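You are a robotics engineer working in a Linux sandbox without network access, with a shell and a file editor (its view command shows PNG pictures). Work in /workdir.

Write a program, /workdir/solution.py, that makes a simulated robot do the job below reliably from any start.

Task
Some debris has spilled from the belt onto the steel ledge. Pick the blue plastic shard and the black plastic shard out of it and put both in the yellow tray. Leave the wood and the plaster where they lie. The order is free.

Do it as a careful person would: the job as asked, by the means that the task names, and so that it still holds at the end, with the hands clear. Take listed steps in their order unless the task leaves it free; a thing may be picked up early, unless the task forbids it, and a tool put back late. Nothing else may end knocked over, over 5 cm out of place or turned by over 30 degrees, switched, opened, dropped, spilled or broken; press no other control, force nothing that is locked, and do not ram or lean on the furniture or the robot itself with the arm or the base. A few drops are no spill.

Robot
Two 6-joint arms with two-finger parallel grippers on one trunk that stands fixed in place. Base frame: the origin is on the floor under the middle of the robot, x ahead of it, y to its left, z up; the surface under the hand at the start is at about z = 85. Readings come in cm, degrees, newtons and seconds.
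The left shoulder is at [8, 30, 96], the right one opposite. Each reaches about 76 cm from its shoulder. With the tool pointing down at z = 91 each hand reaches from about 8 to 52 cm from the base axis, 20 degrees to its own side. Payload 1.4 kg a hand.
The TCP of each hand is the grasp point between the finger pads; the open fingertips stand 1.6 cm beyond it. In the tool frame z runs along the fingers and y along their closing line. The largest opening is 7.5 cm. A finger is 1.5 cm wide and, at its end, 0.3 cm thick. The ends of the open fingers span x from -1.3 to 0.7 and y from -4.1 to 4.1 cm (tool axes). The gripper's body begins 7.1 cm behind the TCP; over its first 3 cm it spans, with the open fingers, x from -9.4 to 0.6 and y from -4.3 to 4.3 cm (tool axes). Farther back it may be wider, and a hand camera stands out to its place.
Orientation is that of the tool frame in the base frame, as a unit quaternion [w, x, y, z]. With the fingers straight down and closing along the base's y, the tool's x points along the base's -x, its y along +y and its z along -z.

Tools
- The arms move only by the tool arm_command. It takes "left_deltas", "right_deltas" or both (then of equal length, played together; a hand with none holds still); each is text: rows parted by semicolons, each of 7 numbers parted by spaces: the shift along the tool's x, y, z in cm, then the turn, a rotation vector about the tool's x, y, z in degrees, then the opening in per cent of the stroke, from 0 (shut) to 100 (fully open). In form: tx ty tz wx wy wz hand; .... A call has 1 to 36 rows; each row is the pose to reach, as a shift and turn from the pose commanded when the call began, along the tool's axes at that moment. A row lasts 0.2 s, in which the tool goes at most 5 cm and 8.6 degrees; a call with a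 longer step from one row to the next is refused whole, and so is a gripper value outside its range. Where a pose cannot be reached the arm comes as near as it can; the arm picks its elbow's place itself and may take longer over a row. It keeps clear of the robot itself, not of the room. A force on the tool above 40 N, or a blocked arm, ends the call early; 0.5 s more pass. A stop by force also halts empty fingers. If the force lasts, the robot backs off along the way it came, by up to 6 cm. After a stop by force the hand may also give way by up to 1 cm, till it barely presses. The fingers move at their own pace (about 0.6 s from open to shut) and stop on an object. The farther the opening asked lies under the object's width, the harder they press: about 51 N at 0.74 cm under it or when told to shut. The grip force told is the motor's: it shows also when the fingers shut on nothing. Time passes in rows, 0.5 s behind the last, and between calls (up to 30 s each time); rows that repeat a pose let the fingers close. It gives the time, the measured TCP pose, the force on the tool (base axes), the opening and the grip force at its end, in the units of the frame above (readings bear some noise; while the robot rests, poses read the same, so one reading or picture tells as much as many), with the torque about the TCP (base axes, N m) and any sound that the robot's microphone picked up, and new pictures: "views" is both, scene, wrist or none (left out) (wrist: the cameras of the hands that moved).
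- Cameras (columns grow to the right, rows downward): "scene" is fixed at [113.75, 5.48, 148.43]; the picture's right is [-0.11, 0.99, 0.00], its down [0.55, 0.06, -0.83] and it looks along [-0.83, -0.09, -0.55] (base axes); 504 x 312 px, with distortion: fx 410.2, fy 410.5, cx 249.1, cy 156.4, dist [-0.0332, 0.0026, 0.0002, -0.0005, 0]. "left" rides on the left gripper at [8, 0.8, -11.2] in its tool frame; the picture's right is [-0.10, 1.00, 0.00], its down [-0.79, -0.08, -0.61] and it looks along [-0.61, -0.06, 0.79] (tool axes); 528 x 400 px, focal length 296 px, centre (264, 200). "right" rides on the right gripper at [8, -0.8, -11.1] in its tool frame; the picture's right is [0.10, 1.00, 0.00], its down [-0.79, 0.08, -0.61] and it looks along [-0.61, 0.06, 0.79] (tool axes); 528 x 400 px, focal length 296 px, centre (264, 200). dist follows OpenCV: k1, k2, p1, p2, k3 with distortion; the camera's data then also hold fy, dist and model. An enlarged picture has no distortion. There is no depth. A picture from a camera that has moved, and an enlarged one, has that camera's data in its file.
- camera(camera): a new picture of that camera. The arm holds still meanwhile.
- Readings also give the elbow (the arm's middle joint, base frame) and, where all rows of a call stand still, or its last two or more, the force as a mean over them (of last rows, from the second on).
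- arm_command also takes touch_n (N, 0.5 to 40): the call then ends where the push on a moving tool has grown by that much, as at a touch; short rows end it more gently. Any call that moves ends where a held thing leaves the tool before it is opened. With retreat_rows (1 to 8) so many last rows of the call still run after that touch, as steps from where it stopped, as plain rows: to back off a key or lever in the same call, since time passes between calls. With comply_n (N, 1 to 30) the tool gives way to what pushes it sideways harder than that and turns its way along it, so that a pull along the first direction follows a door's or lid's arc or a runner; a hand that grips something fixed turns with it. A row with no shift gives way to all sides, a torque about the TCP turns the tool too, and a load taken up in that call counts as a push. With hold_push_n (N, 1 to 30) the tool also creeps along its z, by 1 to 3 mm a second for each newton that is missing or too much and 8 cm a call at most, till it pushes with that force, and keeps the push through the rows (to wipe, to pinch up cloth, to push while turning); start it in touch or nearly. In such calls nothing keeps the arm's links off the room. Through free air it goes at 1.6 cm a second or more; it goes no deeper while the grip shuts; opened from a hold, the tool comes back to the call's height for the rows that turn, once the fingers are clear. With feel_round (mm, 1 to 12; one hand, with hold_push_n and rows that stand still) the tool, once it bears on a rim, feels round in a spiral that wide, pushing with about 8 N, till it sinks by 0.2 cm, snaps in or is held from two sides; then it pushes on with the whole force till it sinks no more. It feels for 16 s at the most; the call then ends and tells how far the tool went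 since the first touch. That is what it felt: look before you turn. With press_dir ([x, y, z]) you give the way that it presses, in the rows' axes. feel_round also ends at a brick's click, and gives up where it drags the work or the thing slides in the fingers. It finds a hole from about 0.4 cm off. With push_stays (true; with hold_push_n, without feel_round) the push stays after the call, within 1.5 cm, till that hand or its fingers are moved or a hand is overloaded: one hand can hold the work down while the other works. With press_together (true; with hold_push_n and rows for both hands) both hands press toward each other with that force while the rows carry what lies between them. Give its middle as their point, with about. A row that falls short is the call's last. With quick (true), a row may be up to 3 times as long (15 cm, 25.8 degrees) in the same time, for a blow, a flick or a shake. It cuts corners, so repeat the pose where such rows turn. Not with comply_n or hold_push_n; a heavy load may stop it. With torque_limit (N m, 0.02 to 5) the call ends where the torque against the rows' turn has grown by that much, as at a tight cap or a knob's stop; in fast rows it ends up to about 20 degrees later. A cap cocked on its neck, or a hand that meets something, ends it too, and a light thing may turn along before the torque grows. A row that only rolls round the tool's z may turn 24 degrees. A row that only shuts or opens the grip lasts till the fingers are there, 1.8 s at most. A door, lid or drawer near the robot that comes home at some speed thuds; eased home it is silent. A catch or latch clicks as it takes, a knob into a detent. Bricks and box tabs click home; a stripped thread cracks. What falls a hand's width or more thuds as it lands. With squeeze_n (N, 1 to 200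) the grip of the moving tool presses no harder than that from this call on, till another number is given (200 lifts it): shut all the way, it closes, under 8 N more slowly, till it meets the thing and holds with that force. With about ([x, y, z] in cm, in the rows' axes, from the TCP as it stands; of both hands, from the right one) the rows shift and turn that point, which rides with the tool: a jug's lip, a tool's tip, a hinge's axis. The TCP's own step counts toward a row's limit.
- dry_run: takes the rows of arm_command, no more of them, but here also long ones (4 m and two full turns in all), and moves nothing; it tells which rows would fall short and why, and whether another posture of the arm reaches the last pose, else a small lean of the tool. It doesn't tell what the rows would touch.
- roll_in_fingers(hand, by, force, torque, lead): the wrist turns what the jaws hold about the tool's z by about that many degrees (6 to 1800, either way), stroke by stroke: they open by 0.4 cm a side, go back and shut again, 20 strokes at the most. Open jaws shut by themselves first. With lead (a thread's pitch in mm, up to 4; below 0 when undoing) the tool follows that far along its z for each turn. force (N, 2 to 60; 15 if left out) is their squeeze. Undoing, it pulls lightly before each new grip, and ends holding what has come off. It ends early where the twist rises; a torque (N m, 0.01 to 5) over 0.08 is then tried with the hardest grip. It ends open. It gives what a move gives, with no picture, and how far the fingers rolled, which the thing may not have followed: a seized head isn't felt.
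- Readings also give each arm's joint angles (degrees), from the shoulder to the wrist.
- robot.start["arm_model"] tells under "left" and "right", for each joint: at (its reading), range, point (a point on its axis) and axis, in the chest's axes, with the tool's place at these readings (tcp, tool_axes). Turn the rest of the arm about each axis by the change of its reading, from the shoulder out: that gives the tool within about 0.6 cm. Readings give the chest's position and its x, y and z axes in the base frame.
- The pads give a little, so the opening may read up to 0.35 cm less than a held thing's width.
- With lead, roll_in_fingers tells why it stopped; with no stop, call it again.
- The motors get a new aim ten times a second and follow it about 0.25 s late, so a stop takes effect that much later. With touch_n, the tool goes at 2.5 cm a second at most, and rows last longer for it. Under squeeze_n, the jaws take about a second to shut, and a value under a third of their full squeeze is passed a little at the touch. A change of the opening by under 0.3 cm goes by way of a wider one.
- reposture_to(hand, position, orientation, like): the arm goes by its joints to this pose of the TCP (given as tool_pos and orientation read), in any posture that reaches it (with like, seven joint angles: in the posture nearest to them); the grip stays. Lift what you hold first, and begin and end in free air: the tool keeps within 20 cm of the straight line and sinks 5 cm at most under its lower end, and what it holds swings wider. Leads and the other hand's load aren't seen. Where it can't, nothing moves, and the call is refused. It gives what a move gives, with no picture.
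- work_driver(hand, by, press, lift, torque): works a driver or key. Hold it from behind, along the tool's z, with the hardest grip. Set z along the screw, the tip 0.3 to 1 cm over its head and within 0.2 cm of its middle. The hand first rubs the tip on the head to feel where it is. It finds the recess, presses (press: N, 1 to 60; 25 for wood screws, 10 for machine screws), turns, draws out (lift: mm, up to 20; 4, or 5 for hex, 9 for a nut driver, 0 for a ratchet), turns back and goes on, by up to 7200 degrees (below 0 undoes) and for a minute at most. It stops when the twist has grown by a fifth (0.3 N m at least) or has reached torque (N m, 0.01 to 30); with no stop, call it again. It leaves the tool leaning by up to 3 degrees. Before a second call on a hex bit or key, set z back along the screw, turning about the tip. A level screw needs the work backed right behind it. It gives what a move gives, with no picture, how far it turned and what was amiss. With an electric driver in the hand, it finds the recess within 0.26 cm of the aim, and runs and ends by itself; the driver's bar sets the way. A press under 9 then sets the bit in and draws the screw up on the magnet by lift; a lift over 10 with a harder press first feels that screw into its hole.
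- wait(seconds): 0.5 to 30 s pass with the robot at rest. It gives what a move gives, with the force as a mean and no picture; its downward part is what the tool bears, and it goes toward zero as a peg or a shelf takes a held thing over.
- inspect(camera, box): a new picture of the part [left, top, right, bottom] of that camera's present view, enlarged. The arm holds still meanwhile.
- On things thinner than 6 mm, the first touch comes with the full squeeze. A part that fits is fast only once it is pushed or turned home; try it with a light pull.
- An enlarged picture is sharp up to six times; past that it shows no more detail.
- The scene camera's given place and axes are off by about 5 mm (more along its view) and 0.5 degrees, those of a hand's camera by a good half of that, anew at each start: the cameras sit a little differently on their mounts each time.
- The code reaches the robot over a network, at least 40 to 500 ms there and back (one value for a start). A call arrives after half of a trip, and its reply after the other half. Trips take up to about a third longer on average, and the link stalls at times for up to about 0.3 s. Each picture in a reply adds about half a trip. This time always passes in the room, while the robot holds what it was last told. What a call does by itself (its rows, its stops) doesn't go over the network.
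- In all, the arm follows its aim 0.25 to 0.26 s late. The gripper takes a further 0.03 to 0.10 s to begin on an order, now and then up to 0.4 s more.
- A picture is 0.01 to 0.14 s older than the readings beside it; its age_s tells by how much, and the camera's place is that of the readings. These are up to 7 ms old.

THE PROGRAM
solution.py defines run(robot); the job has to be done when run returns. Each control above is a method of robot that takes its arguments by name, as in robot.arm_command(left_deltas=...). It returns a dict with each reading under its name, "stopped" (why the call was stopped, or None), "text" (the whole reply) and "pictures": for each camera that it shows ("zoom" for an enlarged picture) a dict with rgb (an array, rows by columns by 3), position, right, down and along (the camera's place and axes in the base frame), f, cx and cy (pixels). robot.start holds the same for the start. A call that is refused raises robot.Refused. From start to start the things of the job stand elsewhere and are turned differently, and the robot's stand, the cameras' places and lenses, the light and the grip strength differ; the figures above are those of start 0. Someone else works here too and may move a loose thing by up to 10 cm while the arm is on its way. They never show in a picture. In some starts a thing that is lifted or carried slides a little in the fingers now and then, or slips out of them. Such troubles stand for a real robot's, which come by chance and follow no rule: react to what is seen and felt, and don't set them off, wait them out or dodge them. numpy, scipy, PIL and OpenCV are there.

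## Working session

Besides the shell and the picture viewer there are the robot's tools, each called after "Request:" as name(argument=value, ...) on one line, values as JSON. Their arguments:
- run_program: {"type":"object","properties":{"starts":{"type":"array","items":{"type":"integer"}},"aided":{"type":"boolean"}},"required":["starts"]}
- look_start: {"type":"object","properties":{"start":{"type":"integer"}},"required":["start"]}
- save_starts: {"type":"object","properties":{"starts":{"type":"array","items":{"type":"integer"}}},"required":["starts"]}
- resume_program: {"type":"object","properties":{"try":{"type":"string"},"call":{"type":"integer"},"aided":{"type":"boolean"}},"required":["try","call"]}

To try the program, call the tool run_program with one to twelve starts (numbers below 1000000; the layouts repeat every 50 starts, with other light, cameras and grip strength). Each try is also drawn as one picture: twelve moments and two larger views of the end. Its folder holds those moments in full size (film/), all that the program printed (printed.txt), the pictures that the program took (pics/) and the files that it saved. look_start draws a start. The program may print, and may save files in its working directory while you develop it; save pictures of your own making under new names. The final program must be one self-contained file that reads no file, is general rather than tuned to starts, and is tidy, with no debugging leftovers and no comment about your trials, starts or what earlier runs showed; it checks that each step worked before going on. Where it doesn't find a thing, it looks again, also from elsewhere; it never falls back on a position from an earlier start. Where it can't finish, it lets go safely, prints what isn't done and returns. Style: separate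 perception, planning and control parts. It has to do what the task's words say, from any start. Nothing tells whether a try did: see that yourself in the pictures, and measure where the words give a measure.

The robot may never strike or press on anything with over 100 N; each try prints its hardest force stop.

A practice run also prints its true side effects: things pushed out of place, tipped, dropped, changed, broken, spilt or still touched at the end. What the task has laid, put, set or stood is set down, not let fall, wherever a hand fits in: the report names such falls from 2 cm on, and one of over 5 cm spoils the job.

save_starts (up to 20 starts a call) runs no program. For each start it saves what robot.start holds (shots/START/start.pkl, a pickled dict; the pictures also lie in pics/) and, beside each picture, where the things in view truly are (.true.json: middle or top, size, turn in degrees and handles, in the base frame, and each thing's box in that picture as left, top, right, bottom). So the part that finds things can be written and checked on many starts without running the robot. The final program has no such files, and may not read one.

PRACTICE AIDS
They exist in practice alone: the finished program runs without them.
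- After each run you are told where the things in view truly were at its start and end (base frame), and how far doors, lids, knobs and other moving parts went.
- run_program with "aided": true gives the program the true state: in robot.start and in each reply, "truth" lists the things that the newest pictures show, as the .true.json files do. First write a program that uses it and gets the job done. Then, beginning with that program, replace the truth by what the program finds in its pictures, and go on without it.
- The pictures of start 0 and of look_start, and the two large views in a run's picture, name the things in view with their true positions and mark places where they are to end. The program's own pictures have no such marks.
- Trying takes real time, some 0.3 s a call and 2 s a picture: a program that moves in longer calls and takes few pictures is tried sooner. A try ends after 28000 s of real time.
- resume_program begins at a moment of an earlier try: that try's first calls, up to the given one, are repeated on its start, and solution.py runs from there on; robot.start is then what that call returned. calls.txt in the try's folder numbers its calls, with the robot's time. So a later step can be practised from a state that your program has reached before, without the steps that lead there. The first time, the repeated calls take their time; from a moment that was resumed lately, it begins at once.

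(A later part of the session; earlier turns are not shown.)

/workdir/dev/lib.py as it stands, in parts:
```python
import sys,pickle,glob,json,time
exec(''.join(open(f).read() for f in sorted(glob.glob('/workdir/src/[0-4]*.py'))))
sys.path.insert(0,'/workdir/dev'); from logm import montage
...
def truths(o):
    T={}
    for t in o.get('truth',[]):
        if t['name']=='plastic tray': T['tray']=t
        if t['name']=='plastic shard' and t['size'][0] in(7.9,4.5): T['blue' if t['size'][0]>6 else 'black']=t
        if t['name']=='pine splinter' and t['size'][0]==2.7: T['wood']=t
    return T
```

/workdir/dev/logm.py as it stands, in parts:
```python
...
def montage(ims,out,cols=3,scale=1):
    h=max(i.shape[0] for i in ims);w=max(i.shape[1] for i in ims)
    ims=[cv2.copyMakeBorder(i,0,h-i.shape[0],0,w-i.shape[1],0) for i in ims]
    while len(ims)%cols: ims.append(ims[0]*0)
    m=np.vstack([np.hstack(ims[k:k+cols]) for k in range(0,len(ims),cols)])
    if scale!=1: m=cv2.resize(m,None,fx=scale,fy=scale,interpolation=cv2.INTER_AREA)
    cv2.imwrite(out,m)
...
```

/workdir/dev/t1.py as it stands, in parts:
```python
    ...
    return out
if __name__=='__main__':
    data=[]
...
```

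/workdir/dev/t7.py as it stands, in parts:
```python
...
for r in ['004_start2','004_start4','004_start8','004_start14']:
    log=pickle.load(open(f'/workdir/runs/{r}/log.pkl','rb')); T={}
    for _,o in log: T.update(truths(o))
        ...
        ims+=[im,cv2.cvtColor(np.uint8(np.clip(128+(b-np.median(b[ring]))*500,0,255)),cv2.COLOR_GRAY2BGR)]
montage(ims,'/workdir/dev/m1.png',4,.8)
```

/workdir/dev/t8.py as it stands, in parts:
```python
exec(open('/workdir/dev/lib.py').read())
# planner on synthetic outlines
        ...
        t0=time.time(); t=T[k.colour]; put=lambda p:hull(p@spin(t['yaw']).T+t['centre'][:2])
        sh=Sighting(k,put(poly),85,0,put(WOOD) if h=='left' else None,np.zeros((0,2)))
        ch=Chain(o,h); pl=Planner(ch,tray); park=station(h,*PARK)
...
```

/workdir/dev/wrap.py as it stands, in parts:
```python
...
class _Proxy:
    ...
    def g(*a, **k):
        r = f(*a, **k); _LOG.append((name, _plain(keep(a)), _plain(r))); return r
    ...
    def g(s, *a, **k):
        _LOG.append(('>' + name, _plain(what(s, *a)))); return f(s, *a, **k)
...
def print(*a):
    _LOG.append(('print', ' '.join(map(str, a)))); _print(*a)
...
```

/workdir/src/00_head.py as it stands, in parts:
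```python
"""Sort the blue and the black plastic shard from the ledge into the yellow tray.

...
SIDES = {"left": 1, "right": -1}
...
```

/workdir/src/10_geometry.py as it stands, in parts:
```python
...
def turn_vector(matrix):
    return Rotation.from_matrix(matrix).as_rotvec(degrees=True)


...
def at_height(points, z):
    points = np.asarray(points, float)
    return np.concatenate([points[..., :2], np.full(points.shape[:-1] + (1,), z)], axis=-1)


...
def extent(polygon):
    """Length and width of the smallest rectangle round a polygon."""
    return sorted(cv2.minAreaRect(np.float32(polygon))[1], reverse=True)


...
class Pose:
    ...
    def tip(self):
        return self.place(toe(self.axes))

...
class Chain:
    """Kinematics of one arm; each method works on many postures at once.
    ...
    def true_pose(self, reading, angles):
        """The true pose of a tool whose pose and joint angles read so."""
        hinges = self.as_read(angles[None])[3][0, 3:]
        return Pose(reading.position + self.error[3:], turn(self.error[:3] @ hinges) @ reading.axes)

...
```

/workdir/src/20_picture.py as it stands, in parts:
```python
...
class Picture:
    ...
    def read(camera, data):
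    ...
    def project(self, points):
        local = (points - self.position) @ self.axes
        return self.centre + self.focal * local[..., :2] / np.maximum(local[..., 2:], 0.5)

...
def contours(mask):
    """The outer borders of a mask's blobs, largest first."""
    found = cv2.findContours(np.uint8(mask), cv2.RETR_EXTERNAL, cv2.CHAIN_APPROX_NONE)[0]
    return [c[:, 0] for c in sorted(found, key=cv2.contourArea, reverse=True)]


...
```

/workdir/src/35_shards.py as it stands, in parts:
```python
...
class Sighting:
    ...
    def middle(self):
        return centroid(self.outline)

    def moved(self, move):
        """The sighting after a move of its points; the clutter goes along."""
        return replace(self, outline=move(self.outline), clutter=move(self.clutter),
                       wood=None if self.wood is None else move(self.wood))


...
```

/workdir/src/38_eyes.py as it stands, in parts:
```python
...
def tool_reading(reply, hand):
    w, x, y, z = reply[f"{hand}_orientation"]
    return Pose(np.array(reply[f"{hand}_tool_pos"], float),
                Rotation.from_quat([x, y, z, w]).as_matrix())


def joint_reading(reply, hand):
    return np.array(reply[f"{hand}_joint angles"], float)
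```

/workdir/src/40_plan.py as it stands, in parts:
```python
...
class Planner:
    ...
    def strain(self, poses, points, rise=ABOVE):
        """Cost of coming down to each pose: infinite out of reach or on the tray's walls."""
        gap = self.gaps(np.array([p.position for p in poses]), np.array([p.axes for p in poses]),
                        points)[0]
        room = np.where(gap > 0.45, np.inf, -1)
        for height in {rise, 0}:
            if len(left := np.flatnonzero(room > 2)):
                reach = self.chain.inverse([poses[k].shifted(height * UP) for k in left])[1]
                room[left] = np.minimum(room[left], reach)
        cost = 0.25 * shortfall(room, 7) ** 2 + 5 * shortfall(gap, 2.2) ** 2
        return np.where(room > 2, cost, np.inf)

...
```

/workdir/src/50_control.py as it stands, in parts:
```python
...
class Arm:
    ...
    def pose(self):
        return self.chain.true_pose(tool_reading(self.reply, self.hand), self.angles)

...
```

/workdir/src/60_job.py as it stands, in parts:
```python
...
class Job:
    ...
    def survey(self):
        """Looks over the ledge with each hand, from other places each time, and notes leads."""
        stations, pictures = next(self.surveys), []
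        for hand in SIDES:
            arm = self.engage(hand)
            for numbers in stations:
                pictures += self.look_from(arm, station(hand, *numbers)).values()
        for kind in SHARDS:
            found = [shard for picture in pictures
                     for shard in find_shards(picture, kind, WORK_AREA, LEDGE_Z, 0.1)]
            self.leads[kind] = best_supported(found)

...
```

View /workdir/runs/007_start2/film.png

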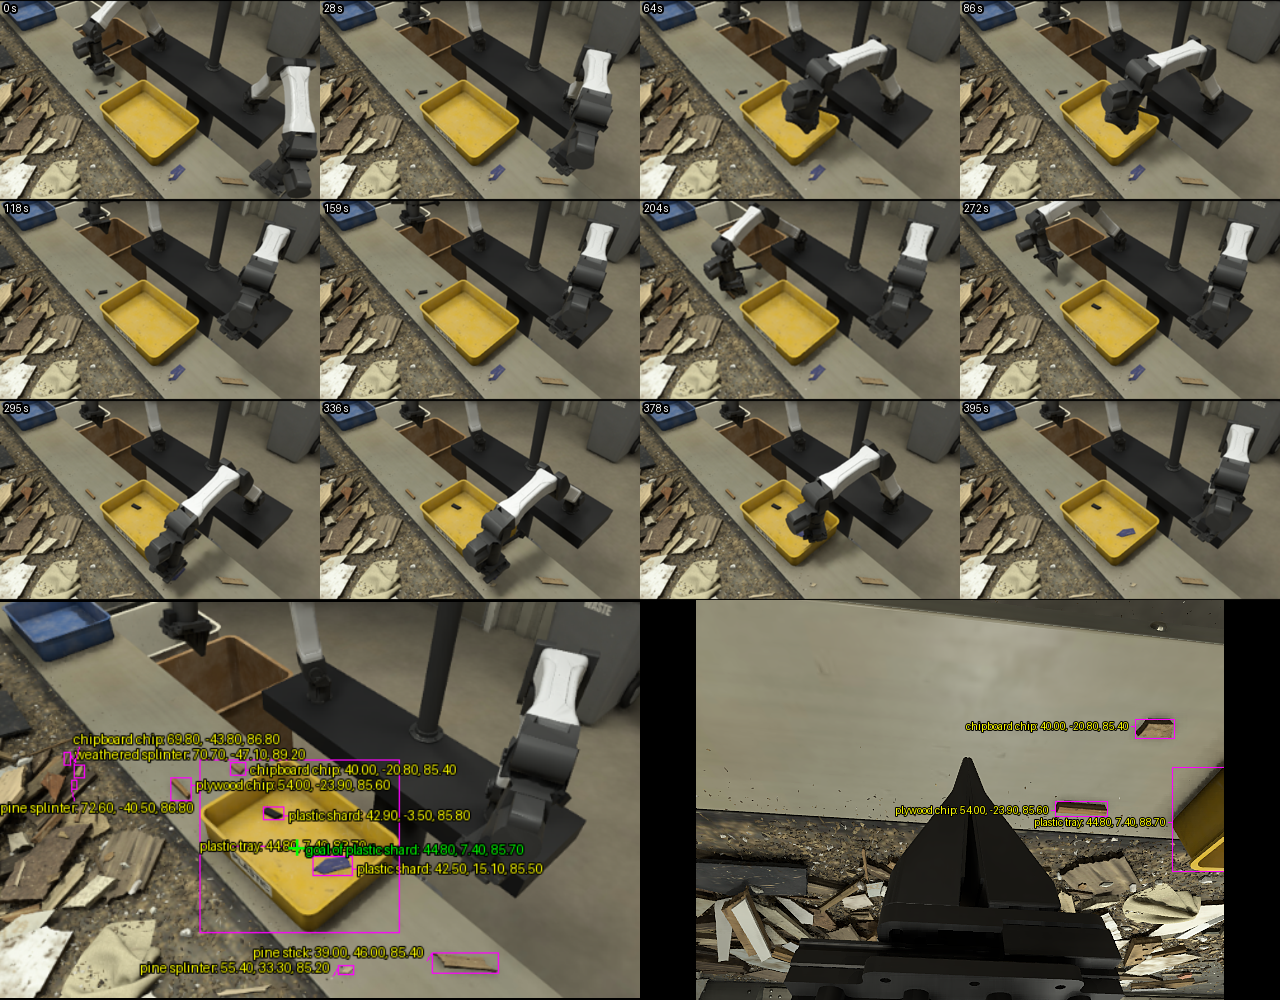

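```bash
cd /workdir && cat > dev/rl.py <<'EOF'
# read a run log:  rl.py RUN [from to]
exec(''.join(open(f).read() for f in sorted(__import__('glob').glob('/workdir/src/[0-4]*.py'))))
import sys,pickle,glob,json,time
sys.path.insert(0,'/workdir/dev'); from logm import montage
np.set_printoptions(suppress=True,linewidth=200)
C={'Pose':Pose,'Picture':Picture,'Sighting':Sighting,'Kind':Kind,'Grasp':Grasp,'Tray':Tray}
def un(v):
    if isinstance(v,dict) and '_c' in v: return C[v['_c']](**{k:un(x) for k,x in v.items() if k!='_c'}) if v['_c'] in C else v
    if isinstance(v,list): return [un(x) for x in v]
    return v
def load(r):
    r=r if '/' in r else glob.glob(f'/workdir/runs/{r}')[0]
    return [tuple(un(x) for x in e) for e in pickle.load(open(r+'/log.pkl','rb'))]
def truths(o):
    T={}
    for t in o.get('truth',[]):
        if t['name']=='plastic tray': T['tray']=t
        if t['name']=='plastic shard' and t['size'][0] in(7.9,4.5): T['blue' if t['size'][0]>6 else 'black']=t
        if t['name']=='pine splinter' and t['size'][0]==2.7: T['wood']=t
    return T
def asmove(m): return None if m is None else (lambda p:m[0]+p@np.array([m[1]-m[0],(m[1]-m[0])[::-1]*[-1,1]]))
def drawn(p,sh,move=None):
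    im=p.rgb[...,::-1].copy(); im=np.uint8(np.clip(im*1.25,0,255))
    cv2.drawContours(im,[c[:,None] for c in contours(p.hidden)],-1,(0,200,200),1)
    if sh is not None:
        if move is not None: sh=sh.moved(move)
        for poly,z,col in((sh.outline,sh.kind.thickness,(0,255,0)),(sh.wood,sh.kind.thickness+.2,(0,0,255))):
            if poly is not None: cv2.polylines(im,[np.int32(p.project(at_height(poly,sh.level+z)).round())],True,col,1)
        for q in p.project(at_height(sh.clutter,sh.level+.3)): cv2.circle(im,np.int32(q),1,(255,0,255))
    return im
if __name__=='__main__':
    L=load(sys.argv[1]); lo,hi=(map(int,sys.argv[2:4]) if len(sys.argv)>3 else (0,9999)); n=0; ims=[]; ch={h:Chain(L[0][3],h) for h in SIDES}
    for e in L:
        if e[0]=='call': n=e[4]
        if not lo<=n<=hi: 
            if e[0]=='>play': h,aim,err=e[1]
            continue
        if e[0]=='>play': h,aim,err=e[1]
        elif e[0]=='call' and n:
            o=e[3]; ch[h].error=err; r=tool_reading(o,h); P=ch[h].true_pose(r,joint_reading(o,h)[ch[h].live])
            print(n,f"{o['clock']:.0f}s",e[1][:28],h[0],'tip',P.tip.round(2),'lag',(r.tip-aim.tip).round(2),turn_vector(r.axes@aim.axes.T).round(1),'w',o[h+'_width'],'F',o[h+'_force'][2],o['stopped'] or '','OOR' if 'out of reach' in o['text'] else '',' '.join(f"{k}{t['centre']}{t['yaw']:.0f}" for k,t in truths(o).items() if k!='tray'))
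        elif e[0]=='study':
            sh=e[2]; print('   study',e[1][1].colour,e[1][2].round(1),None if sh is None else (sh.middle.round(2),np.round(extent(sh.outline),1),round(sh.doubt,1),sh.wood is not None)); ims.append(drawn(e[1][0],sh)); cv2.putText(ims[-1],str(n),(5,20),0,.7,(0,0,255),2)
        elif e[0]=='refind':
            p,sh=e[1]; m=asmove(e[2]); print('   refind',None if m is None else ((m(sh.middle)-sh.middle).round(2),round(np.degrees(np.arctan2(*(e[2][1]-e[2][0])[::-1])),1))); ims.append(drawn(p,sh,m)); cv2.putText(ims[-1],str(n),(5,20),0,.7,(0,0,255),2)
        elif e[0]=='>home_in': g=e[1][2]; print('   GRASP',g.pose.tip.round(2),'yaw',g.yaw,'pitch',g.pitch,'w',round(g.width,2),'cost',round(g.cost,1),'state',e[1][3].round(1)[[0,1,2,9,10,11,12,13,14,15,16,17,18,19,20]])
        elif e[0]=='best_supported': print('   leads',[p.round(1) for p in e[2]],len(e[1][0]))
        elif e[0] in('print','cpu'): print('  ',e)
    if ims: montage(ims[:12],'/workdir/dev/m1.png',3)
EOF
python3 dev/rl.py 007_start2 | cut -c1-190 | grep -v "out of reach" | head -150
```

```text
1 5s follow<go<park r tip [ 32.63 -41.93 101.88] lag [-0.17  0.07 -0.46] [ 0.   1.1 -0.3] w 7.5 F -1.9   blue[51.7, 30.7, 85.1]7 black[49.0, -21.5, 85.4]156 wood[53.8, 30.6, 85.5]0
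2 8s follow<go<look_from l tip [ 34.81  40.18 101.89] lag [ 0.01  0.18 -0.45] [ 0.   0.9 -0.3] w 7.49 F -2.8   blue[51.7, 30.7, 85.1]7 black[49.0, -21.5, 85.4]156 wood[53.8, 30.6, 85.5]0
3 10s set_fingers<look_from<survey l tip [ 34.77  40.12 102.04] lag [-0.03  0.12 -0.3 ] [0.1 0.6 0. ] w 0.01 F -0.4   blue[51.7, 30.7, 85.1]7 black[49.0, -21.5, 85.4]156 wood[53.8, 30.6, 85.
4 11s rest<look_from<survey l tip [ 34.77  40.11 102.04] lag [-0.03  0.11 -0.3 ] [0.1 0.6 0. ] w 0.01 F 0.2   blue[51.7, 30.7, 85.1]7 black[49.0, -21.5, 85.4]156 wood[53.8, 30.6, 85.5]0
5 15s follow<go<look_from l tip [ 34.68  21.96 102.29] lag [-0.12 -0.04 -0.05] [-0.6  0.  -0.4] w 0.01 F -3.0   blue[51.7, 30.7, 85.1]7 black[49.0, -21.5, 85.4]156 wood[53.8, 30.6, 85.5]0
6 16s rest<look_from<survey l tip [ 34.68  21.96 102.3 ] lag [-0.12 -0.04 -0.04] [-0.6  0.  -0.4] w 0.01 F -2.9   blue[51.7, 30.7, 85.1]7 black[49.0, -21.5, 85.4]156 wood[53.8, 30.6, 85.5]0
7 21s follow<go<look_from l tip [49.73 24.03 99.55] lag [-0.22 -0.01  0.28] [ 0.2 -0.1  0.3] w 0.01 F -5.8   blue[51.7, 30.7, 85.1]7 black[49.0, -21.5, 85.4]156 wood[53.8, 30.6, 85.5]0
8 22s rest<look_from<survey l tip [49.73 24.04 99.57] lag [-0.22 -0.    0.3 ] [ 0.2 -0.1  0.3] w 0.01 F -2.4   blue[51.7, 30.7, 85.1]7 black[49.0, -21.5, 85.4]156 wood[53.8, 30.6, 85.5]0
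9 27s follow<go<look_from l tip [ 40.15  48.02 100.01] lag [ 0.35  0.02 -0.33] [-0.3 -0.1 -0.6] w 0.01 F 3.8   blue[51.7, 30.7, 85.1]7 black[49.0, -21.5, 85.4]156 wood[53.8, 30.6, 85.5]0
10 28s rest<look_from<survey l tip [ 40.15  48.01 100.01] lag [ 0.35  0.01 -0.33] [-0.3  0.  -0.6] w 0.01 F 2.1   blue[51.7, 30.7, 85.1]7 black[49.0, -21.5, 85.4]156 wood[53.8, 30.6, 85.5]0
11 32s follow<go<look_from l tip [ 34.91  40.11 102.25] lag [ 0.11  0.11 -0.1 ] [-0.5  0.5 -0.3] w 0.01 F 3.0   blue[51.7, 30.7, 85.1]7 black[49.0, -21.5, 85.4]156 wood[53.8, 30.6, 85.5]0
12 32s rest<look_from<survey l tip [ 34.91  40.1  102.25] lag [ 0.11  0.1  -0.1 ] [-0.5  0.5 -0.3] w 0.01 F 1.6   blue[51.7, 30.7, 85.1]7 black[49.0, -21.5, 85.4]156 wood[53.8, 30.6, 85.5]0
13 36s follow<go<look_from l tip [ 35.01  21.8  102.19] lag [ 0.21 -0.19 -0.16] [-0.4  0.6 -0.4] w 0.01 F 2.5   blue[51.7, 30.7, 85.1]7 black[49.0, -21.5, 85.4]156 wood[53.8, 30.6, 85.5]0
14 37s rest<look_from<survey l tip [ 35.    21.8  102.18] lag [ 0.2  -0.19 -0.17] [-0.4  0.6 -0.4] w 0.01 F 1.5   blue[51.7, 30.7, 85.1]7 black[49.0, -21.5, 85.4]156 wood[53.8, 30.6, 85.5]0
15 43s follow<go<look_from l tip [49.68 23.99 99.52] lag [-0.28 -0.05  0.25] [0.2 0.2 0.3] w 0.01 F -3.5   blue[51.7, 30.7, 85.1]7 black[49.0, -21.5, 85.4]156 wood[53.8, 30.6, 85.5]0
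16 44s rest<look_from<survey l tip [49.68 24.   99.52] lag [-0.27 -0.05  0.25] [0.2 0.1 0.3] w 0.01 F -2.9   blue[51.7, 30.7, 85.1]7 black[49.0, -21.5, 85.4]156 wood[53.8, 30.6, 85.5]0
17 48s follow<go<look_from l tip [ 40.02  47.92 100.  ] lag [ 0.22 -0.08 -0.34] [-0.6  0.3 -0.5] w 0.01 F 1.7   blue[51.7, 30.7, 85.1]7 black[49.0, -21.5, 85.4]156 wood[53.8, 30.6, 85.5]0
18 49s rest<look_from<survey l tip [ 40.02  47.92 100.  ] lag [ 0.22 -0.08 -0.34] [-0.6  0.3 -0.5] w 0.01 F 3.3   blue[51.7, 30.7, 85.1]7 black[49.0, -21.5, 85.4]156 wood[53.8, 30.6, 85.5]0
19 53s follow<go<look_from l tip [ 34.85  39.99 102.19] lag [ 0.05 -0.01 -0.15] [-0.4  0.5 -0.1] w 0.01 F 1.9   blue[51.7, 30.7, 85.1]7 black[49.0, -21.5, 85.4]156 wood[53.8, 30.6, 85.5]0
20 54s rest<look_from<survey l tip [ 34.85  39.98 102.19] lag [ 0.05 -0.01 -0.15] [-0.5  0.5 -0.2] w 0.01 F 1.7   blue[51.7, 30.7, 85.1]7 black[49.0, -21.5, 85.4]156 wood[53.8, 30.6, 85.5]0
21 58s follow<go<look_from l tip [ 35.07  21.93 102.25] lag [ 0.27 -0.07 -0.09] [-0.7  0.5 -0.4] w 0.01 F 0.8   blue[51.7, 30.7, 85.1]7 black[49.0, -21.5, 85.4]156 wood[53.8, 30.6, 85.5]0
22 59s rest<look_from<survey l tip [ 35.06  21.92 102.25] lag [ 0.26 -0.08 -0.09] [-0.7  0.5 -0.4] w 0.01 F 1.9   blue[51.7, 30.7, 85.1]7 black[49.0, -21.5, 85.4]156 wood[53.8, 30.6, 85.5]0
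23 64s follow<go<look_from l tip [49.57 24.05 99.51] lag [-0.39  0.    0.23] [0.3 0.1 0.4] w 0.01 F -2.4   blue[51.7, 30.7, 85.1]7 black[49.0, -21.5, 85.4]156 wood[53.8, 30.6, 85.5]0
24 65s rest<look_from<survey l tip [49.58 24.05 99.51] lag [-0.38  0.    0.23] [0.3 0.1 0.4] w 0.01 F -2.2   blue[51.7, 30.7, 85.1]7 black[49.0, -21.5, 85.4]156 wood[53.8, 30.6, 85.5]0
25 70s follow<go<look_from l tip [40.02 47.91 99.95] lag [ 0.22 -0.09 -0.39] [-0.4  0.3 -0.5] w 0.01 F 0.2   blue[51.7, 30.7, 85.1]7 black[49.0, -21.5, 85.4]156 wood[53.8, 30.6, 85.5]0
26 71s rest<look_from<survey l tip [40.02 47.91 99.95] lag [ 0.22 -0.09 -0.39] [-0.4  0.3 -0.5] w 0.01 F 0.6   blue[51.7, 30.7, 85.1]7 black[49.0, -21.5, 85.4]156 wood[53.8, 30.6, 85.5]0
27 74s follow<go<look_from l tip [ 34.81  39.99 102.2 ] lag [ 0.   -0.01 -0.14] [-0.4  0.6 -0.1] w 0.01 F -1.1   blue[51.7, 30.7, 85.1]7 black[49.0, -21.5, 85.4]156 wood[53.8, 30.6, 85.5]0
28 75s rest<look_from<survey l tip [ 34.81  39.99 102.2 ] lag [ 0.   -0.01 -0.14] [-0.4  0.6 -0.1] w 0.01 F -0.2   blue[51.7, 30.7, 85.1]7 black[49.0, -21.5, 85.4]156 wood[53.8, 30.6, 85.5]0
29 79s follow<go<look_from l tip [ 34.79  21.92 102.35] lag [-0.01 -0.08  0.01] [-0.4  0.2 -0.5] w 0.01 F 1.6   blue[51.7, 30.7, 85.1]7 black[49.0, -21.5, 85.4]156 wood[53.8, 30.6, 85.5]0
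30 80s rest<look_from<survey l tip [ 34.78  21.92 102.35] lag [-0.02 -0.08  0.01] [-0.4  0.2 -0.6] w 0.01 F 2.3   blue[51.7, 30.7, 85.1]7 black[49.0, -21.5, 85.4]156 wood[53.8, 30.6, 85.5]0
31 85s follow<go<look_from l tip [49.76 24.   99.43] lag [-0.2  -0.04  0.15] [0.4 0.  0.4] w 0.01 F -0.8   blue[51.7, 30.7, 85.1]7 black[49.0, -21.5, 85.4]156 wood[53.8, 30.6, 85.5]0
32 86s rest<look_from<survey l tip [49.76 24.01 99.43] lag [-0.2  -0.04  0.15] [0.5 0.2 0.4] w 0.01 F -0.8   blue[51.7, 30.7, 85.1]7 black[49.0, -21.5, 85.4]156 wood[53.8, 30.6, 85.5]0
33 91s follow<go<look_from l tip [ 39.9   47.94 100.01] lag [ 0.1  -0.06 -0.33] [-0.6  0.5 -0.4] w 0.01 F -0.8   blue[51.7, 30.7, 85.1]7 black[49.0, -21.5, 85.4]156 wood[53.8, 30.6, 85.5]0
34 92s rest<look_from<survey l tip [ 39.91  47.94 100.01] lag [ 0.11 -0.06 -0.33] [-0.6  0.5 -0.4] w 0.01 F -1.3   blue[51.7, 30.7, 85.1]7 black[49.0, -21.5, 85.4]156 wood[53.8, 30.6, 85.5]0
35 96s follow<go<look_from l tip [ 34.86  39.97 102.25] lag [ 0.05 -0.03 -0.09] [-0.6  0.1 -0.2] w 0.01 F 2.6   blue[51.7, 30.7, 85.1]7 black[49.0, -21.5, 85.4]156 wood[53.8, 30.6, 85.5]0
36 97s rest<look_from<survey l tip [ 34.86  39.97 102.25] lag [ 0.05 -0.03 -0.09] [-0.6  0.1 -0.2] w 0.01 F 1.7   blue[51.7, 30.7, 85.1]7 black[49.0, -21.5, 85.4]156 wood[53.8, 30.6, 85.5]0
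37 101s follow<go<look_from l tip [ 34.97  21.92 102.22] lag [ 0.17 -0.08 -0.12] [-0.5  0.4 -0.3] w 0.01 F 1.3   blue[51.7, 30.7, 85.1]7 black[49.0, -21.5, 85.4]156 wood[53.8, 30.6, 85.5]0
38 102s rest<look_from<survey l tip [ 34.96  21.92 102.22] lag [ 0.16 -0.08 -0.12] [-0.5  0.4 -0.3] w 0.01 F 1.6   blue[51.7, 30.7, 85.1]7 black[49.0, -21.5, 85.4]156 wood[53.8, 30.6, 85.5]0
39 107s follow<go<look_from l tip [49.62 24.15 99.51] lag [-0.33  0.1   0.24] [0.4 0.1 0.1] w 0.01 F -3.2   blue[51.7, 30.7, 85.1]7 black[49.0, -21.5, 85.4]156 wood[53.8, 30.6, 85.5]0
40 108s rest<look_from<survey l tip [49.63 24.15 99.51] lag [-0.32  0.1   0.24] [0.4 0.1 0.1] w 0.01 F -1.8   blue[51.7, 30.7, 85.1]7 black[49.0, -21.5, 85.4]156 wood[53.8, 30.6, 85.5]0
41 112s follow<go<look_from l tip [ 39.94  48.   100.01] lag [ 0.14  0.   -0.33] [-0.3  0.  -0.5] w 0.01 F 1.8   blue[51.7, 30.7, 85.1]7 black[49.0, -21.5, 85.4]156 wood[53.8, 30.6, 85.5]0
42 113s rest<look_from<survey l tip [ 39.94  48.   100.01] lag [ 0.14  0.   -0.33] [-0.3  0.  -0.5] w 0.01 F 0.9   blue[51.7, 30.7, 85.1]7 black[49.0, -21.5, 85.4]156 wood[53.8, 30.6, 85.5]0
43 117s follow<go<look_from l tip [ 34.87  39.99 102.14] lag [ 0.06 -0.01 -0.2 ] [-0.3  0.4 -0.2] w 0.01 F 3.0   blue[51.7, 30.7, 85.1]7 black[49.0, -21.5, 85.4]156 wood[53.8, 30.6, 85.5]0
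44 118s rest<look_from<survey l tip [ 34.86  40.   102.14] lag [ 0.06  0.   -0.2 ] [-0.4  0.5 -0.1] w 0.01 F 2.1   blue[51.7, 30.7, 85.1]7 black[49.0, -21.5, 85.4]156 wood[53.8, 30.6, 85.5]0
45 122s follow<go<look_from l tip [ 34.91  21.86 102.24] lag [ 0.11 -0.14 -0.1 ] [-0.5  0.4 -0.3] w 0.01 F 0.9   blue[51.7, 30.7, 85.1]7 black[49.0, -21.5, 85.4]156 wood[53.8, 30.6, 85.5]0
46 123s rest<look_from<survey l tip [ 34.9   21.86 102.24] lag [ 0.1  -0.14 -0.1 ] [-0.5  0.4 -0.3] w 0.01 F 0.1   blue[51.7, 30.7, 85.1]7 black[49.0, -21.5, 85.4]156 wood[53.8, 30.6, 85.5]0
47 129s follow<go<look_from l tip [49.61 24.05 99.63] lag [-0.34  0.01  0.36] [ 0.3 -0.1  0.4] w 0.01 F -1.4   blue[51.7, 30.7, 85.1]7 black[49.0, -21.5, 85.4]156 wood[53.8, 30.6, 85.5]0
48 130s rest<look_from<survey l tip [49.62 24.05 99.63] lag [-0.33  0.01  0.36] [ 0.3 -0.1  0.4] w 0.01 F -1.2   blue[51.7, 30.7, 85.1]7 black[49.0, -21.5, 85.4]156 wood[53.8, 30.6, 85.5]0
49 134s follow<go<look_from l tip [ 39.96  47.91 100.03] lag [ 0.16 -0.09 -0.31] [-0.3  0.3 -0.6] w 0.01 F -2.3   blue[51.7, 30.7, 85.1]7 black[49.0, -21.5, 85.4]156 wood[53.8, 30.6, 85.5]0
50 135s rest<look_from<survey l tip [ 39.96  47.91 100.05] lag [ 0.16 -0.09 -0.29] [-0.2  0.3 -0.6] w 0.01 F 0.1   blue[51.7, 30.7, 85.1]7 black[49.0, -21.5, 85.4]156 wood[53.8, 30.6, 85.5]0
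51 139s follow<go<look_from l tip [ 34.98  39.96 102.26] lag [ 0.18 -0.04 -0.08] [-0.8  0.3 -0.3] w 0.01 F 2.1   blue[51.7, 30.7, 85.1]7 black[49.0, -21.5, 85.4]156 wood[53.8, 30.6, 85.5]0
52 140s rest<look_from<survey l tip [ 34.98  39.96 102.26] lag [ 0.18 -0.04 -0.08] [-0.8  0.3 -0.3] w 0.01 F 1.6   blue[51.7, 30.7, 85.1]7 black[49.0, -21.5, 85.4]156 wood[53.8, 30.6, 85.5]0
53 144s follow<go<look_from l tip [ 34.92  22.   102.33] lag [ 0.11 -0.   -0.01] [-0.5  0.4 -0.3] w 0.01 F 2.2   blue[51.7, 30.7, 85.1]7 black[49.0, -21.5, 85.4]156 wood[53.8, 30.6, 85.5]0
54 145s rest<look_from<survey l tip [ 34.92  22.   102.33] lag [ 0.11 -0.   -0.01] [-0.5  0.4 -0.3] w 0.01 F 1.4   blue[51.7, 30.7, 85.1]7 black[49.0, -21.5, 85.4]156 wood[53.8, 30.6, 85.5]0
55 149s follow<go<look_from l tip [ 45.59  29.94 100.48] lag [-0.23 -0.06  0.15] [ 0.4 -0.4  0.2] w 0.01 F -3.0   blue[51.7, 30.7, 85.1]7 black[49.0, -21.5, 85.4]156 wood[53.8, 30.6, 85.5]0
56 150s rest<look_from<survey l tip [ 45.59  29.94 100.48] lag [-0.23 -0.06  0.15] [ 0.4 -0.4  0.2] w 0.01 F -2.6   blue[51.7, 30.7, 85.1]7 black[49.0, -21.5, 85.4]156 wood[53.8, 30.6, 85.5]
57 154s follow<go<park l tip [ 32.75  42.03 102.25] lag [-0.05  0.03 -0.09] [0.4 0.6 0. ] w 0.01 F 2.4   blue[51.7, 30.7, 85.1]7 black[49.0, -21.5, 85.4]156 wood[53.8, 30.6, 85.5]0
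58 156s follow<go<look_from r tip [ 34.55 -39.86 102.26] lag [-0.25  0.14 -0.08] [0.2 0.  0. ] w 7.5 F -4.0   blue[51.7, 30.7, 85.1]7 black[49.0, -21.5, 85.4]156 wood[53.8, 30.6, 85.5]0
59 158s set_fingers<look_from<survey r tip [ 34.56 -39.92 102.29] lag [-0.24  0.08 -0.05] [ 0.1 -0.1 -0.1] w 0.0 F -1.4   blue[51.7, 30.7, 85.1]7 black[49.0, -21.5, 85.4]156 wood[53.8, 30.6,
60 159s rest<look_from<survey r tip [ 34.56 -39.92 102.29] lag [-0.24  0.08 -0.05] [ 0.1 -0.1 -0.1] w 0.0 F -2.4   blue[51.7, 30.7, 85.1]7 black[49.0, -21.5, 85.4]156 wood[53.8, 30.6, 85.5]0
61 163s follow<go<look_from r tip [ 34.75 -21.97 102.17] lag [-0.06  0.03 -0.17] [0.5 0.4 0. ] w 0.0 F -1.4   blue[51.7, 30.7, 85.1]7 black[49.0, -21.5, 85.4]156 wood[53.8, 30.6, 85.5]0
62 164s rest<look_from<survey r tip [ 34.75 -21.97 102.18] lag [-0.06  0.03 -0.16] [0.5 0.4 0. ] w 0.0 F -1.7   blue[51.7, 30.7, 85.1]7 black[49.0, -21.5, 85.4]156 wood[53.8, 30.6, 85.5]0
63 168s follow<go<look_from r tip [ 45.64 -29.92 100.61] lag [-0.16  0.08  0.26] [-0.4 -0.1 -0.1] w 0.0 F -3.7   blue[51.7, 30.7, 85.1]7 black[49.0, -21.5, 85.4]156 wood[53.8, 30.6, 85.5]0
64 168s rest<look_from<survey r tip [ 45.64 -29.92 100.62] lag [-0.16  0.08  0.27] [-0.4 -0.1 -0.1] w 0.0 F -3.6   blue[51.7, 30.7, 85.1]7 black[49.0, -21.5, 85.4]156 wood[53.8, 30.6, 85.5]0
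   leads [array([ 49. , -20.6])] 2
   leads [array([51.6, 31.2])] 5
65 185s follow<go<look_from r tip [ 48.81 -20.58  93.92] lag [-0.08 -0.01  0.52] [ 0.4 -0.5 -0.2] w 0.0 F -0.4   blue[51.7, 30.7, 85.1]7 black[49.0, -21.5, 85.4]156 wood[53.8, 30.6, 85.5]0
66 185s rest<look_from<examine r tip [ 48.81 -20.58  93.93] lag [-0.08 -0.01  0.53] [ 0.4 -0.5 -0.2] w 0.0 F 0.4   blue[51.7, 30.7, 85.1]7 black[49.0, -21.5, 85.4]156 wood[53.8, 30.6, 85.5]0
   study black [ 49.  -20.6] (array([ 48.93, -20.25]), array([4.1, 1.6]), np.float64(1.2), False)
   GRASP [ 48.66 -20.14  85.  ] yaw -30 pitch 0 w 1.62 cost 0.6 state [45.3  7.7 92.5 -2.4 -2.3 -3.5  0.2 -0.4  0.3 -1.8  1.5  1.2  0.5  1.2 -0.8]
67 192s follow<go<home_in r tip [ 48.6  -20.08  88.86] lag [-0.05  0.06  0.37] [-0.4 -0.6  0.4] w 3.39 F -1.5   blue[51.7, 30.7, 85.1]7 black[49.0, -21.5, 85.4]156 wood[53.8, 30.6, 85.5]0
68 193s rest<track<home_in r tip [ 48.6  -20.08  88.86] lag [-0.05  0.06  0.37] [-0.4 -0.6  0.4] w 3.39 F -2.2   blue[51.7, 30.7, 85.1]7 black[49.0, -21.5, 85.4]156 wood[53.8, 30.6, 85.5]0
   refind (array([0.01, 0.09]), np.float64(-0.3))
69 195s shift<steer r tip [ 48.65 -20.06  88.49] lag [-0.07  0.05  0.36] [-0.6 -0.4  0.3] w 3.39 F -2.3   blue[51.7, 30.7, 85.1]7 black[49.0, -21.5, 85.4]156 wood[53.8, 30.6, 85.5]0
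70 196s shift<steer r tip [ 48.82 -20.1   86.58] lag [0.08 0.01 0.44] [-0.5 -0.6  0.2] w 3.39 F 1.2   blue[51.7, 30.7, 85.1]7 black[49.0, -21.5, 85.4]156 wood[53.8, 30.6, 85.5]0
71 198s shift<steer r tip [ 48.64 -20.09  86.38] lag [ 0.06 -0.03  0.24] [-0.5 -0.3  0.3] w 3.39 F 0.3   blue[51.7, 30.7, 85.1]7 black[49.0, -21.5, 85.4]156 wood[53.8, 30.6, 85.5]0
72 198s rest<track<home_in r tip [ 48.65 -20.1   86.38] lag [ 0.07 -0.04  0.24] [-0.5 -0.3  0.3] w 3.39 F 0.5   blue[51.7, 30.7, 85.1]7 black[49.0, -21.5, 85.4]156 wood[53.8, 30.6, 85.5]0
   refind (array([-0.01,  0.07]), np.float64(0.4))
73 200s shift<touch_down<home_in r tip [ 48.65 -20.1   85.  ] lag [ 0.07 -0.04  0.34] [-0.5 -0.4  0.3] w 3.39 F 0.4   blue[51.7, 30.7, 85.1]7 black[49.0, -21.5, 85.4]156 wood[53.8, 30.6, 85.
74 201s shift<touch_down<home_in r tip [ 48.69 -20.08  84.62] lag [ 0.11 -0.02  0.46] [-0.4 -0.6  0.3] w 3.39 F 1.0   blue[51.7, 30.7, 85.1]7 black[49.0, -21.5, 85.4]156 wood[53.8, 30.6, 85.
75 203s shift<touch_down<home_in r tip [ 48.71 -20.11  84.27] lag [ 0.13 -0.05  0.61] [-0.4 -0.7  0.3] w 3.39 F 2.4   blue[51.7, 30.7, 85.1]7 black[49.0, -21.5, 85.4]156 wood[53.8, 30.6, 85.
76 204s shift<touch_down<home_in r tip [ 48.74 -20.08  84.23] lag [ 0.16 -0.02  1.07] [-0.3 -0.8  0.3] w 3.37 F 4.2   blue[51.7, 30.7, 85.1]7 black[49.0, -21.5, 85.4]156 wood[53.8, 30.6, 85.
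77 205s shift<touch_down<home_in r tip [ 48.7  -20.05  84.28] lag [0.12 0.01 0.62] [-0.3 -0.7  0.2] w 3.41 F 2.3   blue[51.7, 30.7, 85.1]7 black[49.0, -21.5, 85.4]156 wood[53.8, 30.6, 85.5]0
78 206s rest<track<home_in r tip [ 48.7  -20.05  84.28] lag [0.12 0.01 0.62] [-0.3 -0.7  0.2] w 3.41 F 1.5   blue[51.7, 30.7, 85.1]7 black[49.0, -21.5, 85.4]156 wood[53.8, 30.6, 85.5]0
   refind (array([ 0.39, -0.13]), np.float64(0.0))
79 209s set_fingers<grip r tip [ 48.8  -19.94  84.28] lag [0.22 0.12 0.62] [ 0.1 -0.9  0. ] w 1.6 F 4.0   blue[51.7, 30.7, 85.1]7 black[48.9, -21.5, 85.4]154 wood[53.8, 30.6, 85.5]0
80 211s shift<lift<put_in_tray r tip [ 48.56 -19.97  88.07] lag [-0.03  0.09 -0.09] [-0.  -0.1  0.2] w 1.6 F -1.9   blue[51.7, 30.7, 85.1]7 black[48.7, -21.5, 89.2]154 wood[53.8, 30.6, 85.5]
81 220s follow<go<put_in_tray r tip [43.56 -3.49 95.46] lag [-0.07 -0.16 -0.54] [-0.5  1.1 -0.3] w 1.6 F -2.5   blue[51.7, 30.7, 85.1]7 black[42.5, -3.8, 96.8]-71 wood[53.8, 30.6, 85.5]0
82 220s rest<put_in_tray<advance r tip [43.56 -3.49 95.47] lag [-0.07 -0.16 -0.53] [-0.5  1.1 -0.3] w 1.6 F -1.5   blue[51.7, 30.7, 85.1]7 black[42.5, -3.8, 96.8]-71 wood[53.8, 30.6, 85.5]0
83 224s follow<go<put_in_tray r tip [43.54 -3.28 88.98] lag [-0.09  0.05  0.18] [-0.2 -0.3  0. ] w 1.6 F -2.8   blue[51.7, 30.7, 85.1]7 black[42.7, -3.5, 90.3]-71 wood[53.8, 30.6, 85.5]0
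84 226s shift<touch_down<set_down r tip [43.68 -3.26 85.37] lag [0.05 0.07 0.36] [-0.2 -0.3  0. ] w 1.6 F 0.9   blue[51.7, 30.7, 85.1]7 black[42.8, -3.6, 86.6]-71 wood[53.8, 30.6, 85.5]0
85 228s shift<touch_down<set_down r tip [43.69 -3.23 85.  ] lag [0.07 0.1  0.49] [-0.  -0.4  0. ] w 1.6 F 1.6   blue[51.7, 30.7, 85.1]7 black[42.9, -3.6, 86.3]-71 wood[53.8, 30.6, 85.5]0
86 229s shift<touch_down<set_down r tip [43.79 -3.17 84.58] lag [0.16 0.16 0.56] [ 0.2 -0.5  0. ] w 1.6 F 2.5   blue[51.7, 30.7, 85.1]7 black[42.9, -3.5, 85.9]-71 wood[53.8, 30.6, 85.5]0
87 230s shift<touch_down<set_down r tip [43.83 -3.19 84.53] lag [0.2  0.14 1.01] [ 0.3 -0.7  0. ] w 1.6 F 4.6   blue[51.7, 30.7, 85.1]7 black[43.0, -3.5, 85.8]-71 wood[53.8, 30.6, 85.5]0
88 231s shift<touch_down<set_down r tip [43.8  -3.2  84.55] lag [0.18 0.13 0.53] [ 0.2 -0.7  0. ] w 1.6 F 1.7   blue[51.7, 30.7, 85.1]7 black[43.0, -3.5, 85.9]-71 wood[53.8, 30.6, 85.5]0
89 233s set_fingers<set_down<put_in_ r tip [44.01 -3.07 84.6 ] lag [0.38 0.26 0.58] [ 0.7 -1.2 -0. ] w 2.58 F 3.2   blue[51.7, 30.7, 85.1]7 black[42.9, -3.5, 85.8]-71 wood[53.8, 30.6, 85.5]0
90 235s shift<lift<set_down r tip [43.63 -3.39 88.41] lag [ 0.   -0.06 -0.1 ] [-0.2 -0.3  0.1] w 2.58 F -2.4   blue[51.7, 30.7, 85.1]7 black[42.9, -3.5, 85.8]-71 wood[53.8, 30.6, 85.5]0
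91 240s follow<go<look_from r tip [43.45 -3.32 93.77] lag [-0.05  0.15  0.37] [ 0.2 -0.3  0.2] w 2.58 F 2.7   blue[51.7, 30.7, 85.1]7 black[42.9, -3.5, 85.8]-71 wood[53.8, 30.6, 85.5]0
92 243s set_fingers<look_from<examin r tip [43.43 -3.29 93.47] lag [-0.07  0.18  0.07] [ 0.  -0.1  0.1] w 0.0 F -0.4   blue[51.7, 30.7, 85.1]7 black[42.9, -3.5, 85.8]-71 wood[53.8, 30.6, 85.
93 244s rest<look_from<examine r tip [43.43 -3.29 93.47] lag [-0.07  0.18  0.07] [ 0.  -0.1  0.1] w 0.0 F -1.4   blue[51.7, 30.7, 85.1]7 black[42.9, -3.5, 85.8]-71 wood[53.8, 30.6, 85.5]0
   study black [43.6 -3.4] None
94 251s follow<go<look_from r tip [43.69 -6.52 95.32] lag [ 0.06  0.02 -0.47] [-0.6  0.4  0.5] w 0.0 F 0.9   blue[51.7, 30.7, 85.1]7 black[42.9, -3.5, 85.8]-71 wood[53.8, 30.6, 85.5]0
95 252s rest<look_from<examine r tip [43.69 -6.53 95.32] lag [ 0.06  0.01 -0.47] [-0.6  0.4  0.5] w 0.0 F 2.9   blue[51.7, 30.7, 85.1]7 black[42.9, -3.5, 85.8]-71 wood[53.8, 30.6, 85.5]0
   study black [43.6 -3.4] None
96 258s follow<go<look_from r tip [43.49 -3.55 93.74] lag [ 0.01 -0.16  0.34] [ 0.4 -0.2 -0.4] w 0.0 F -1.7   blue[51.7, 30.7, 85.1]7 black[42.9, -3.5, 85.8]-71 wood[53.8, 30.6, 85.5]0
97 259s rest<look_from<examine r tip [43.49 -3.55 93.73] lag [ 0.01 -0.16  0.33] [ 0.4 -0.2 -0.4] w 0.0 F -2.2   blue[51.7, 30.7, 85.1]7 black[42.9, -3.5, 85.8]-71 wood[53.8, 30.6, 85.5]0
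   study black [43.6 -3.4] None
98 264s follow<go<look_from r tip [ 49.05 -20.06  93.84] lag [-0.12  0.16  0.44] [-0.3 -0.7  0.1] w 0.0 F 0.2   blue[51.7, 30.7, 85.1]7 black[42.9, -3.5, 85.8]-71 wood[53.8, 30.6, 85.5]0
99 265s rest<look_from<examine r tip [ 49.06 -20.09  93.85] lag [-0.11  0.13  0.45] [-0.3 -0.7  0.1] w 0.0 F -0.8   blue[51.7, 30.7, 85.1]7 black[42.9, -3.5, 85.8]-71 wood[53.8, 30.6, 85.5]0
   study black [ 49.3 -20.2] None
100 271s follow<go<look_from r tip [ 49.38 -23.66  92.37] lag [ 0.06  0.05 -0.45] [-0.3  0.5  0.4] w 0.0 F 0.8   blue[51.7, 30.7, 85.1]7 black[42.9, -3.5, 85.8]-71 wood[53.8, 30.6, 85.5]0
101 272s rest<look_from<examine r tip [ 49.38 -23.66  92.37] lag [ 0.06  0.05 -0.45] [-0.3  0.5  0.4] w 0.0 F -0.3   blue[51.7, 30.7, 85.1]7 black[42.9, -3.5, 85.8]-71 wood[53.8, 30.6, 85.5]
   study black [ 49.3 -20.2] None
102 277s follow<go<look_from r tip [ 49.15 -20.28  93.48] lag [-0.02 -0.06  0.08] [ 0.5 -0.  -0.5] w 0.0 F -2.3   blue[51.7, 30.7, 85.1]7 black[42.9, -3.5, 85.8]-71 wood[53.8, 30.6, 85.5]0
103 278s rest<look_from<examine r tip [ 49.15 -20.28  93.48] lag [-0.02 -0.06  0.08] [ 0.5 -0.1 -0.5] w 0.0 F -1.3   blue[51.7, 30.7, 85.1]7 black[42.9, -3.5, 85.8]-71 wood[53.8, 30.6, 85.5]
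   study black [ 49.3 -20.2] None
   ('print', 'black shard: it is not to be seen')
104 283s follow<go<park r tip [ 33.09 -42.27 102.19] lag [ 0.29 -0.27 -0.15] [-0.3  0.1  0.1] w 0.0 F 1.7   blue[51.7, 30.7, 85.1]7 black[42.9, -3.5, 85.8]-71 wood[53.8, 30.6, 85.5]0
105 288s follow<go<look_from l tip [51.33 31.13 93.58] lag [-0.1  -0.05  0.18] [-0.5  0.  -0.5] w 0.01 F -2.2   blue[51.7, 30.7, 85.1]7 black[42.9, -3.5, 85.8]-71 wood[53.8, 30.6, 85.5]0
106 288s rest<look_from<examine l tip [51.33 31.13 93.58] lag [-0.1  -0.05  0.18] [-0.5  0.  -0.5] w 0.01 F -2.1   blue[51.7, 30.7, 85.1]7 black[42.9, -3.5, 85.8]-71 wood[53.8, 30.6, 85.5]0
   study blue [51.6 31.2] (array([51.61, 30.29]), array([7.3, 3.2]), np.float64(1.2), True)
   GRASP [53.95 30.16 85.3 ] yaw 10 pitch 16 w 1.31 cost 9.4 state [45.2  7.8 92.3 -2.4 -2.3 -3.7  0.1 -0.4  0.3 -0.8  1.6  0.6  0.6  1.2 -0.8]
107 294s follow<go<home_in l tip [53.84 30.26 88.42] lag [-0.08  0.11 -0.38] [-0.3  0.7 -0.7] w 2.52 F 0.8   blue[51.7, 30.7, 85.1]7 black[42.9, -3.5, 85.8]-71 wood[53.8, 30.6, 85.5]0
108 295s rest<track<home_in l tip [53.83 30.26 88.42] lag [-0.09  0.11 -0.38] [-0.3  0.7 -0.8] w 2.52 F 1.2   blue[51.7, 30.7, 85.1]7 black[42.9, -3.5, 85.8]-71 wood[53.8, 30.6, 85.5]0
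   refind (array([ 0.08, -0.1 ]), np.float64(0.3))
109 297s shift<steer l tip [53.98 29.98 88.31] lag [-0.15  0.01 -0.5 ] [-0.2  1.  -0.3] w 2.52 F 0.4   blue[51.7, 30.7, 85.1]7 black[42.9, -3.5, 85.8]-71 wood[53.8, 30.6, 85.5]0
110 298s shift<steer l tip [54.02 30.   87.02] lag [-0.17 -0.06 -0.29] [-0.3  0.9  0.2] w 2.52 F 0.9   blue[51.7, 30.7, 85.1]7 black[42.9, -3.5, 85.8]-71 wood[53.8, 30.6, 85.5]0
111 299s rest<track<home_in l tip [54.02 29.99 87.02] lag [-0.17 -0.07 -0.29] [-0.3  0.9  0.2] w 2.52 F 0.8   blue[51.7, 30.7, 85.1]7 black[42.9, -3.5, 85.8]-71 wood[53.8, 30.6, 85.5]0
   refind (array([-0.04, -0.03]), np.float64(0.1))
112 301s shift<steer l tip [53.99 30.04 86.65] lag [-0.17 -0.08 -0.44] [-0.4  0.7  0.4] w 2.52 F 0.1   blue[51.7, 30.7, 85.1]7 black[42.9, -3.5, 85.8]-71 wood[53.8, 30.6, 85.5]0
113 302s shift<touch_down<home_in l tip [53.96 30.05 85.47] lag [-0.21 -0.07 -0.17] [-0.2  0.6  0.2] w 2.52 F 0.9   blue[51.7, 30.7, 85.1]7 black[42.9, -3.5, 85.8]-71 wood[53.8, 30.6, 85.5]0
114 303s shift<touch_down<home_in l tip [53.96 30.01 85.43] lag [-0.21 -0.11  0.29] [-0.2  0.6  0.2] w 2.52 F 2.9   blue[51.7, 30.7, 85.1]7 black[42.9, -3.5, 85.8]-71 wood[53.8, 30.6, 85.5]0
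115 304s shift<touch_down<home_in l tip [53.97 30.01 85.47] lag [-0.2  -0.11 -0.17] [-0.2  0.5  0.2] w 2.52 F 1.5   blue[51.7, 30.7, 85.1]7 black[42.9, -3.5, 85.8]-71 wood[53.8, 30.6, 85.5]0
116 305s rest<track<home_in l tip [53.97 30.   85.47] lag [-0.2  -0.12 -0.17] [-0.2  0.5  0.2] w 2.52 F 2.0   blue[51.7, 30.7, 85.1]7 black[42.9, -3.5, 85.8]-71 wood[53.8, 30.6, 85.5]0
   refind (array([-0.19, -0.04]), np.float64(-0.3))
117 308s set_fingers<grip l tip [53.91 30.07 85.46] lag [-0.26 -0.05 -0.18] [-0.   0.5 -0.1] w 1.23 F -0.3   blue[51.8, 30.5, 85.1]7 black[42.9, -3.5, 85.8]-71 wood[53.4, 30.6, 85.5]-16
118 309s shift<lift<move_wood_off l tip [53.87 30.05 86.87] lag [-0.28 -0.07 -0.77] [ 0.  1. -0.] w 1.23 F -1.4   blue[51.8, 30.5, 85.1]7 black[42.9, -3.5, 85.8]-71 wood[53.4, 30.6, 86.9]-16
119 311s shift<steer l tip [55.78 32.62 87.93] lag [-0.08 -0.21  0.29] [ 0.2 -0.3  0.1] w 1.23 F -2.2   blue[51.8, 30.5, 85.1]7 black[42.9, -3.5, 85.8]-71 wood[55.3, 33.0, 88.0]-16
120 312s shift<steer l tip [55.67 32.79 87.97] lag [ 0.02 -0.19  0.33] [ 0.4 -0.4  0.1] w 1.23 F 1.6   blue[51.8, 30.5, 85.1]7 black[42.9, -3.5, 85.8]-71 wood[55.2, 33.2, 88.0]-16
121 314s shift<touch_down<set_down l tip [55.76 32.9  85.44] lag [ 0.11 -0.08  0.7 ] [ 0.4 -0.7  0.1] w 1.23 F 1.2   blue[51.8, 30.5, 85.1]7 black[42.9, -3.5, 85.8]-71 wood[55.3, 33.3, 85.5]
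122 315s shift<touch_down<set_down l tip [55.81 32.93 85.12] lag [ 0.15 -0.05  0.88] [ 0.3 -0.9  0.1] w 1.23 F 2.1   blue[51.8, 30.5, 85.1]7 black[42.9, -3.5, 85.8]-71 wood[55.3, 33.3, 85.2]
123 317s shift<touch_down<set_down l tip [55.81 32.93 85.09] lag [ 0.16 -0.05  1.35] [ 0.3 -1.   0.2] w 1.23 F 5.4   blue[51.8, 30.5, 85.1]7 black[42.9, -3.5, 85.8]-71 wood[55.4, 33.3, 85.2]
124 318s shift<touch_down<set_down l tip [55.81 32.93 85.12] lag [ 0.16 -0.05  0.88] [ 0.3 -1.   0.2] w 1.23 F 1.9   blue[51.8, 30.5, 85.1]7 black[42.9, -3.5, 85.8]-71 wood[55.4, 33.3, 85.2]
125 319s set_fingers<set_down<move_wo l tip [55.85 32.83 85.12] lag [ 0.2  -0.16  0.88] [ 0.1 -1.1  0.1] w 2.24 F 2.3   blue[51.8, 30.5, 85.1]7 black[42.9, -3.5, 85.8]-71 wood[55.4, 33.3, 85
126 321s shift<lift<set_down l tip [55.57 32.87 88.92] lag [-0.08 -0.11  0.18] [ 0.  -0.3  0.3] w 2.24 F -2.2   blue[51.8, 30.5, 85.1]7 black[42.9, -3.5, 85.8]-71 wood[55.4, 33.3, 85.2]-16
127 323s follow<go<look_from l tip [51.34 30.31 92.81] lag [-0.13  0.02 -0.6 ] [0.3 0.8 0.5] w 2.24 F -2.2   blue[51.8, 30.5, 85.1]7 black[42.9, -3.5, 85.8]-71 wood[55.4, 33.3, 85.2]-16
128 326s set_fingers<look_from<examin l tip [51.36 30.3  93.18] lag [-0.1   0.01 -0.22] [0.3 0.5 0.2] w 0.0 F 1.4   blue[51.8, 30.5, 85.1]7 black[42.9, -3.5, 85.8]-71 wood[55.4, 33.3, 85.2]-
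129 326s rest<look_from<examine l tip [51.36 30.3  93.18] lag [-0.1   0.01 -0.22] [0.3 0.5 0.2] w 0.0 F 2.0   blue[51.8, 30.5, 85.1]7 black[42.9, -3.5, 85.8]-71 wood[55.4, 33.3, 85.2]-16
   study blue [51.6 30.3] (array([51.75, 29.99]), array([7.3, 3.2]), np.float64(1.3), False)
   GRASP [52.27 29.98 85.  ] yaw 0 pitch 8 w 3.24 cost 11.8 state [45.2  7.8 92.2 -2.5 -2.2 -3.7  0.1 -0.3  0.3 -0.8  1.6  0.7  0.6  1.2 -0.8]
```

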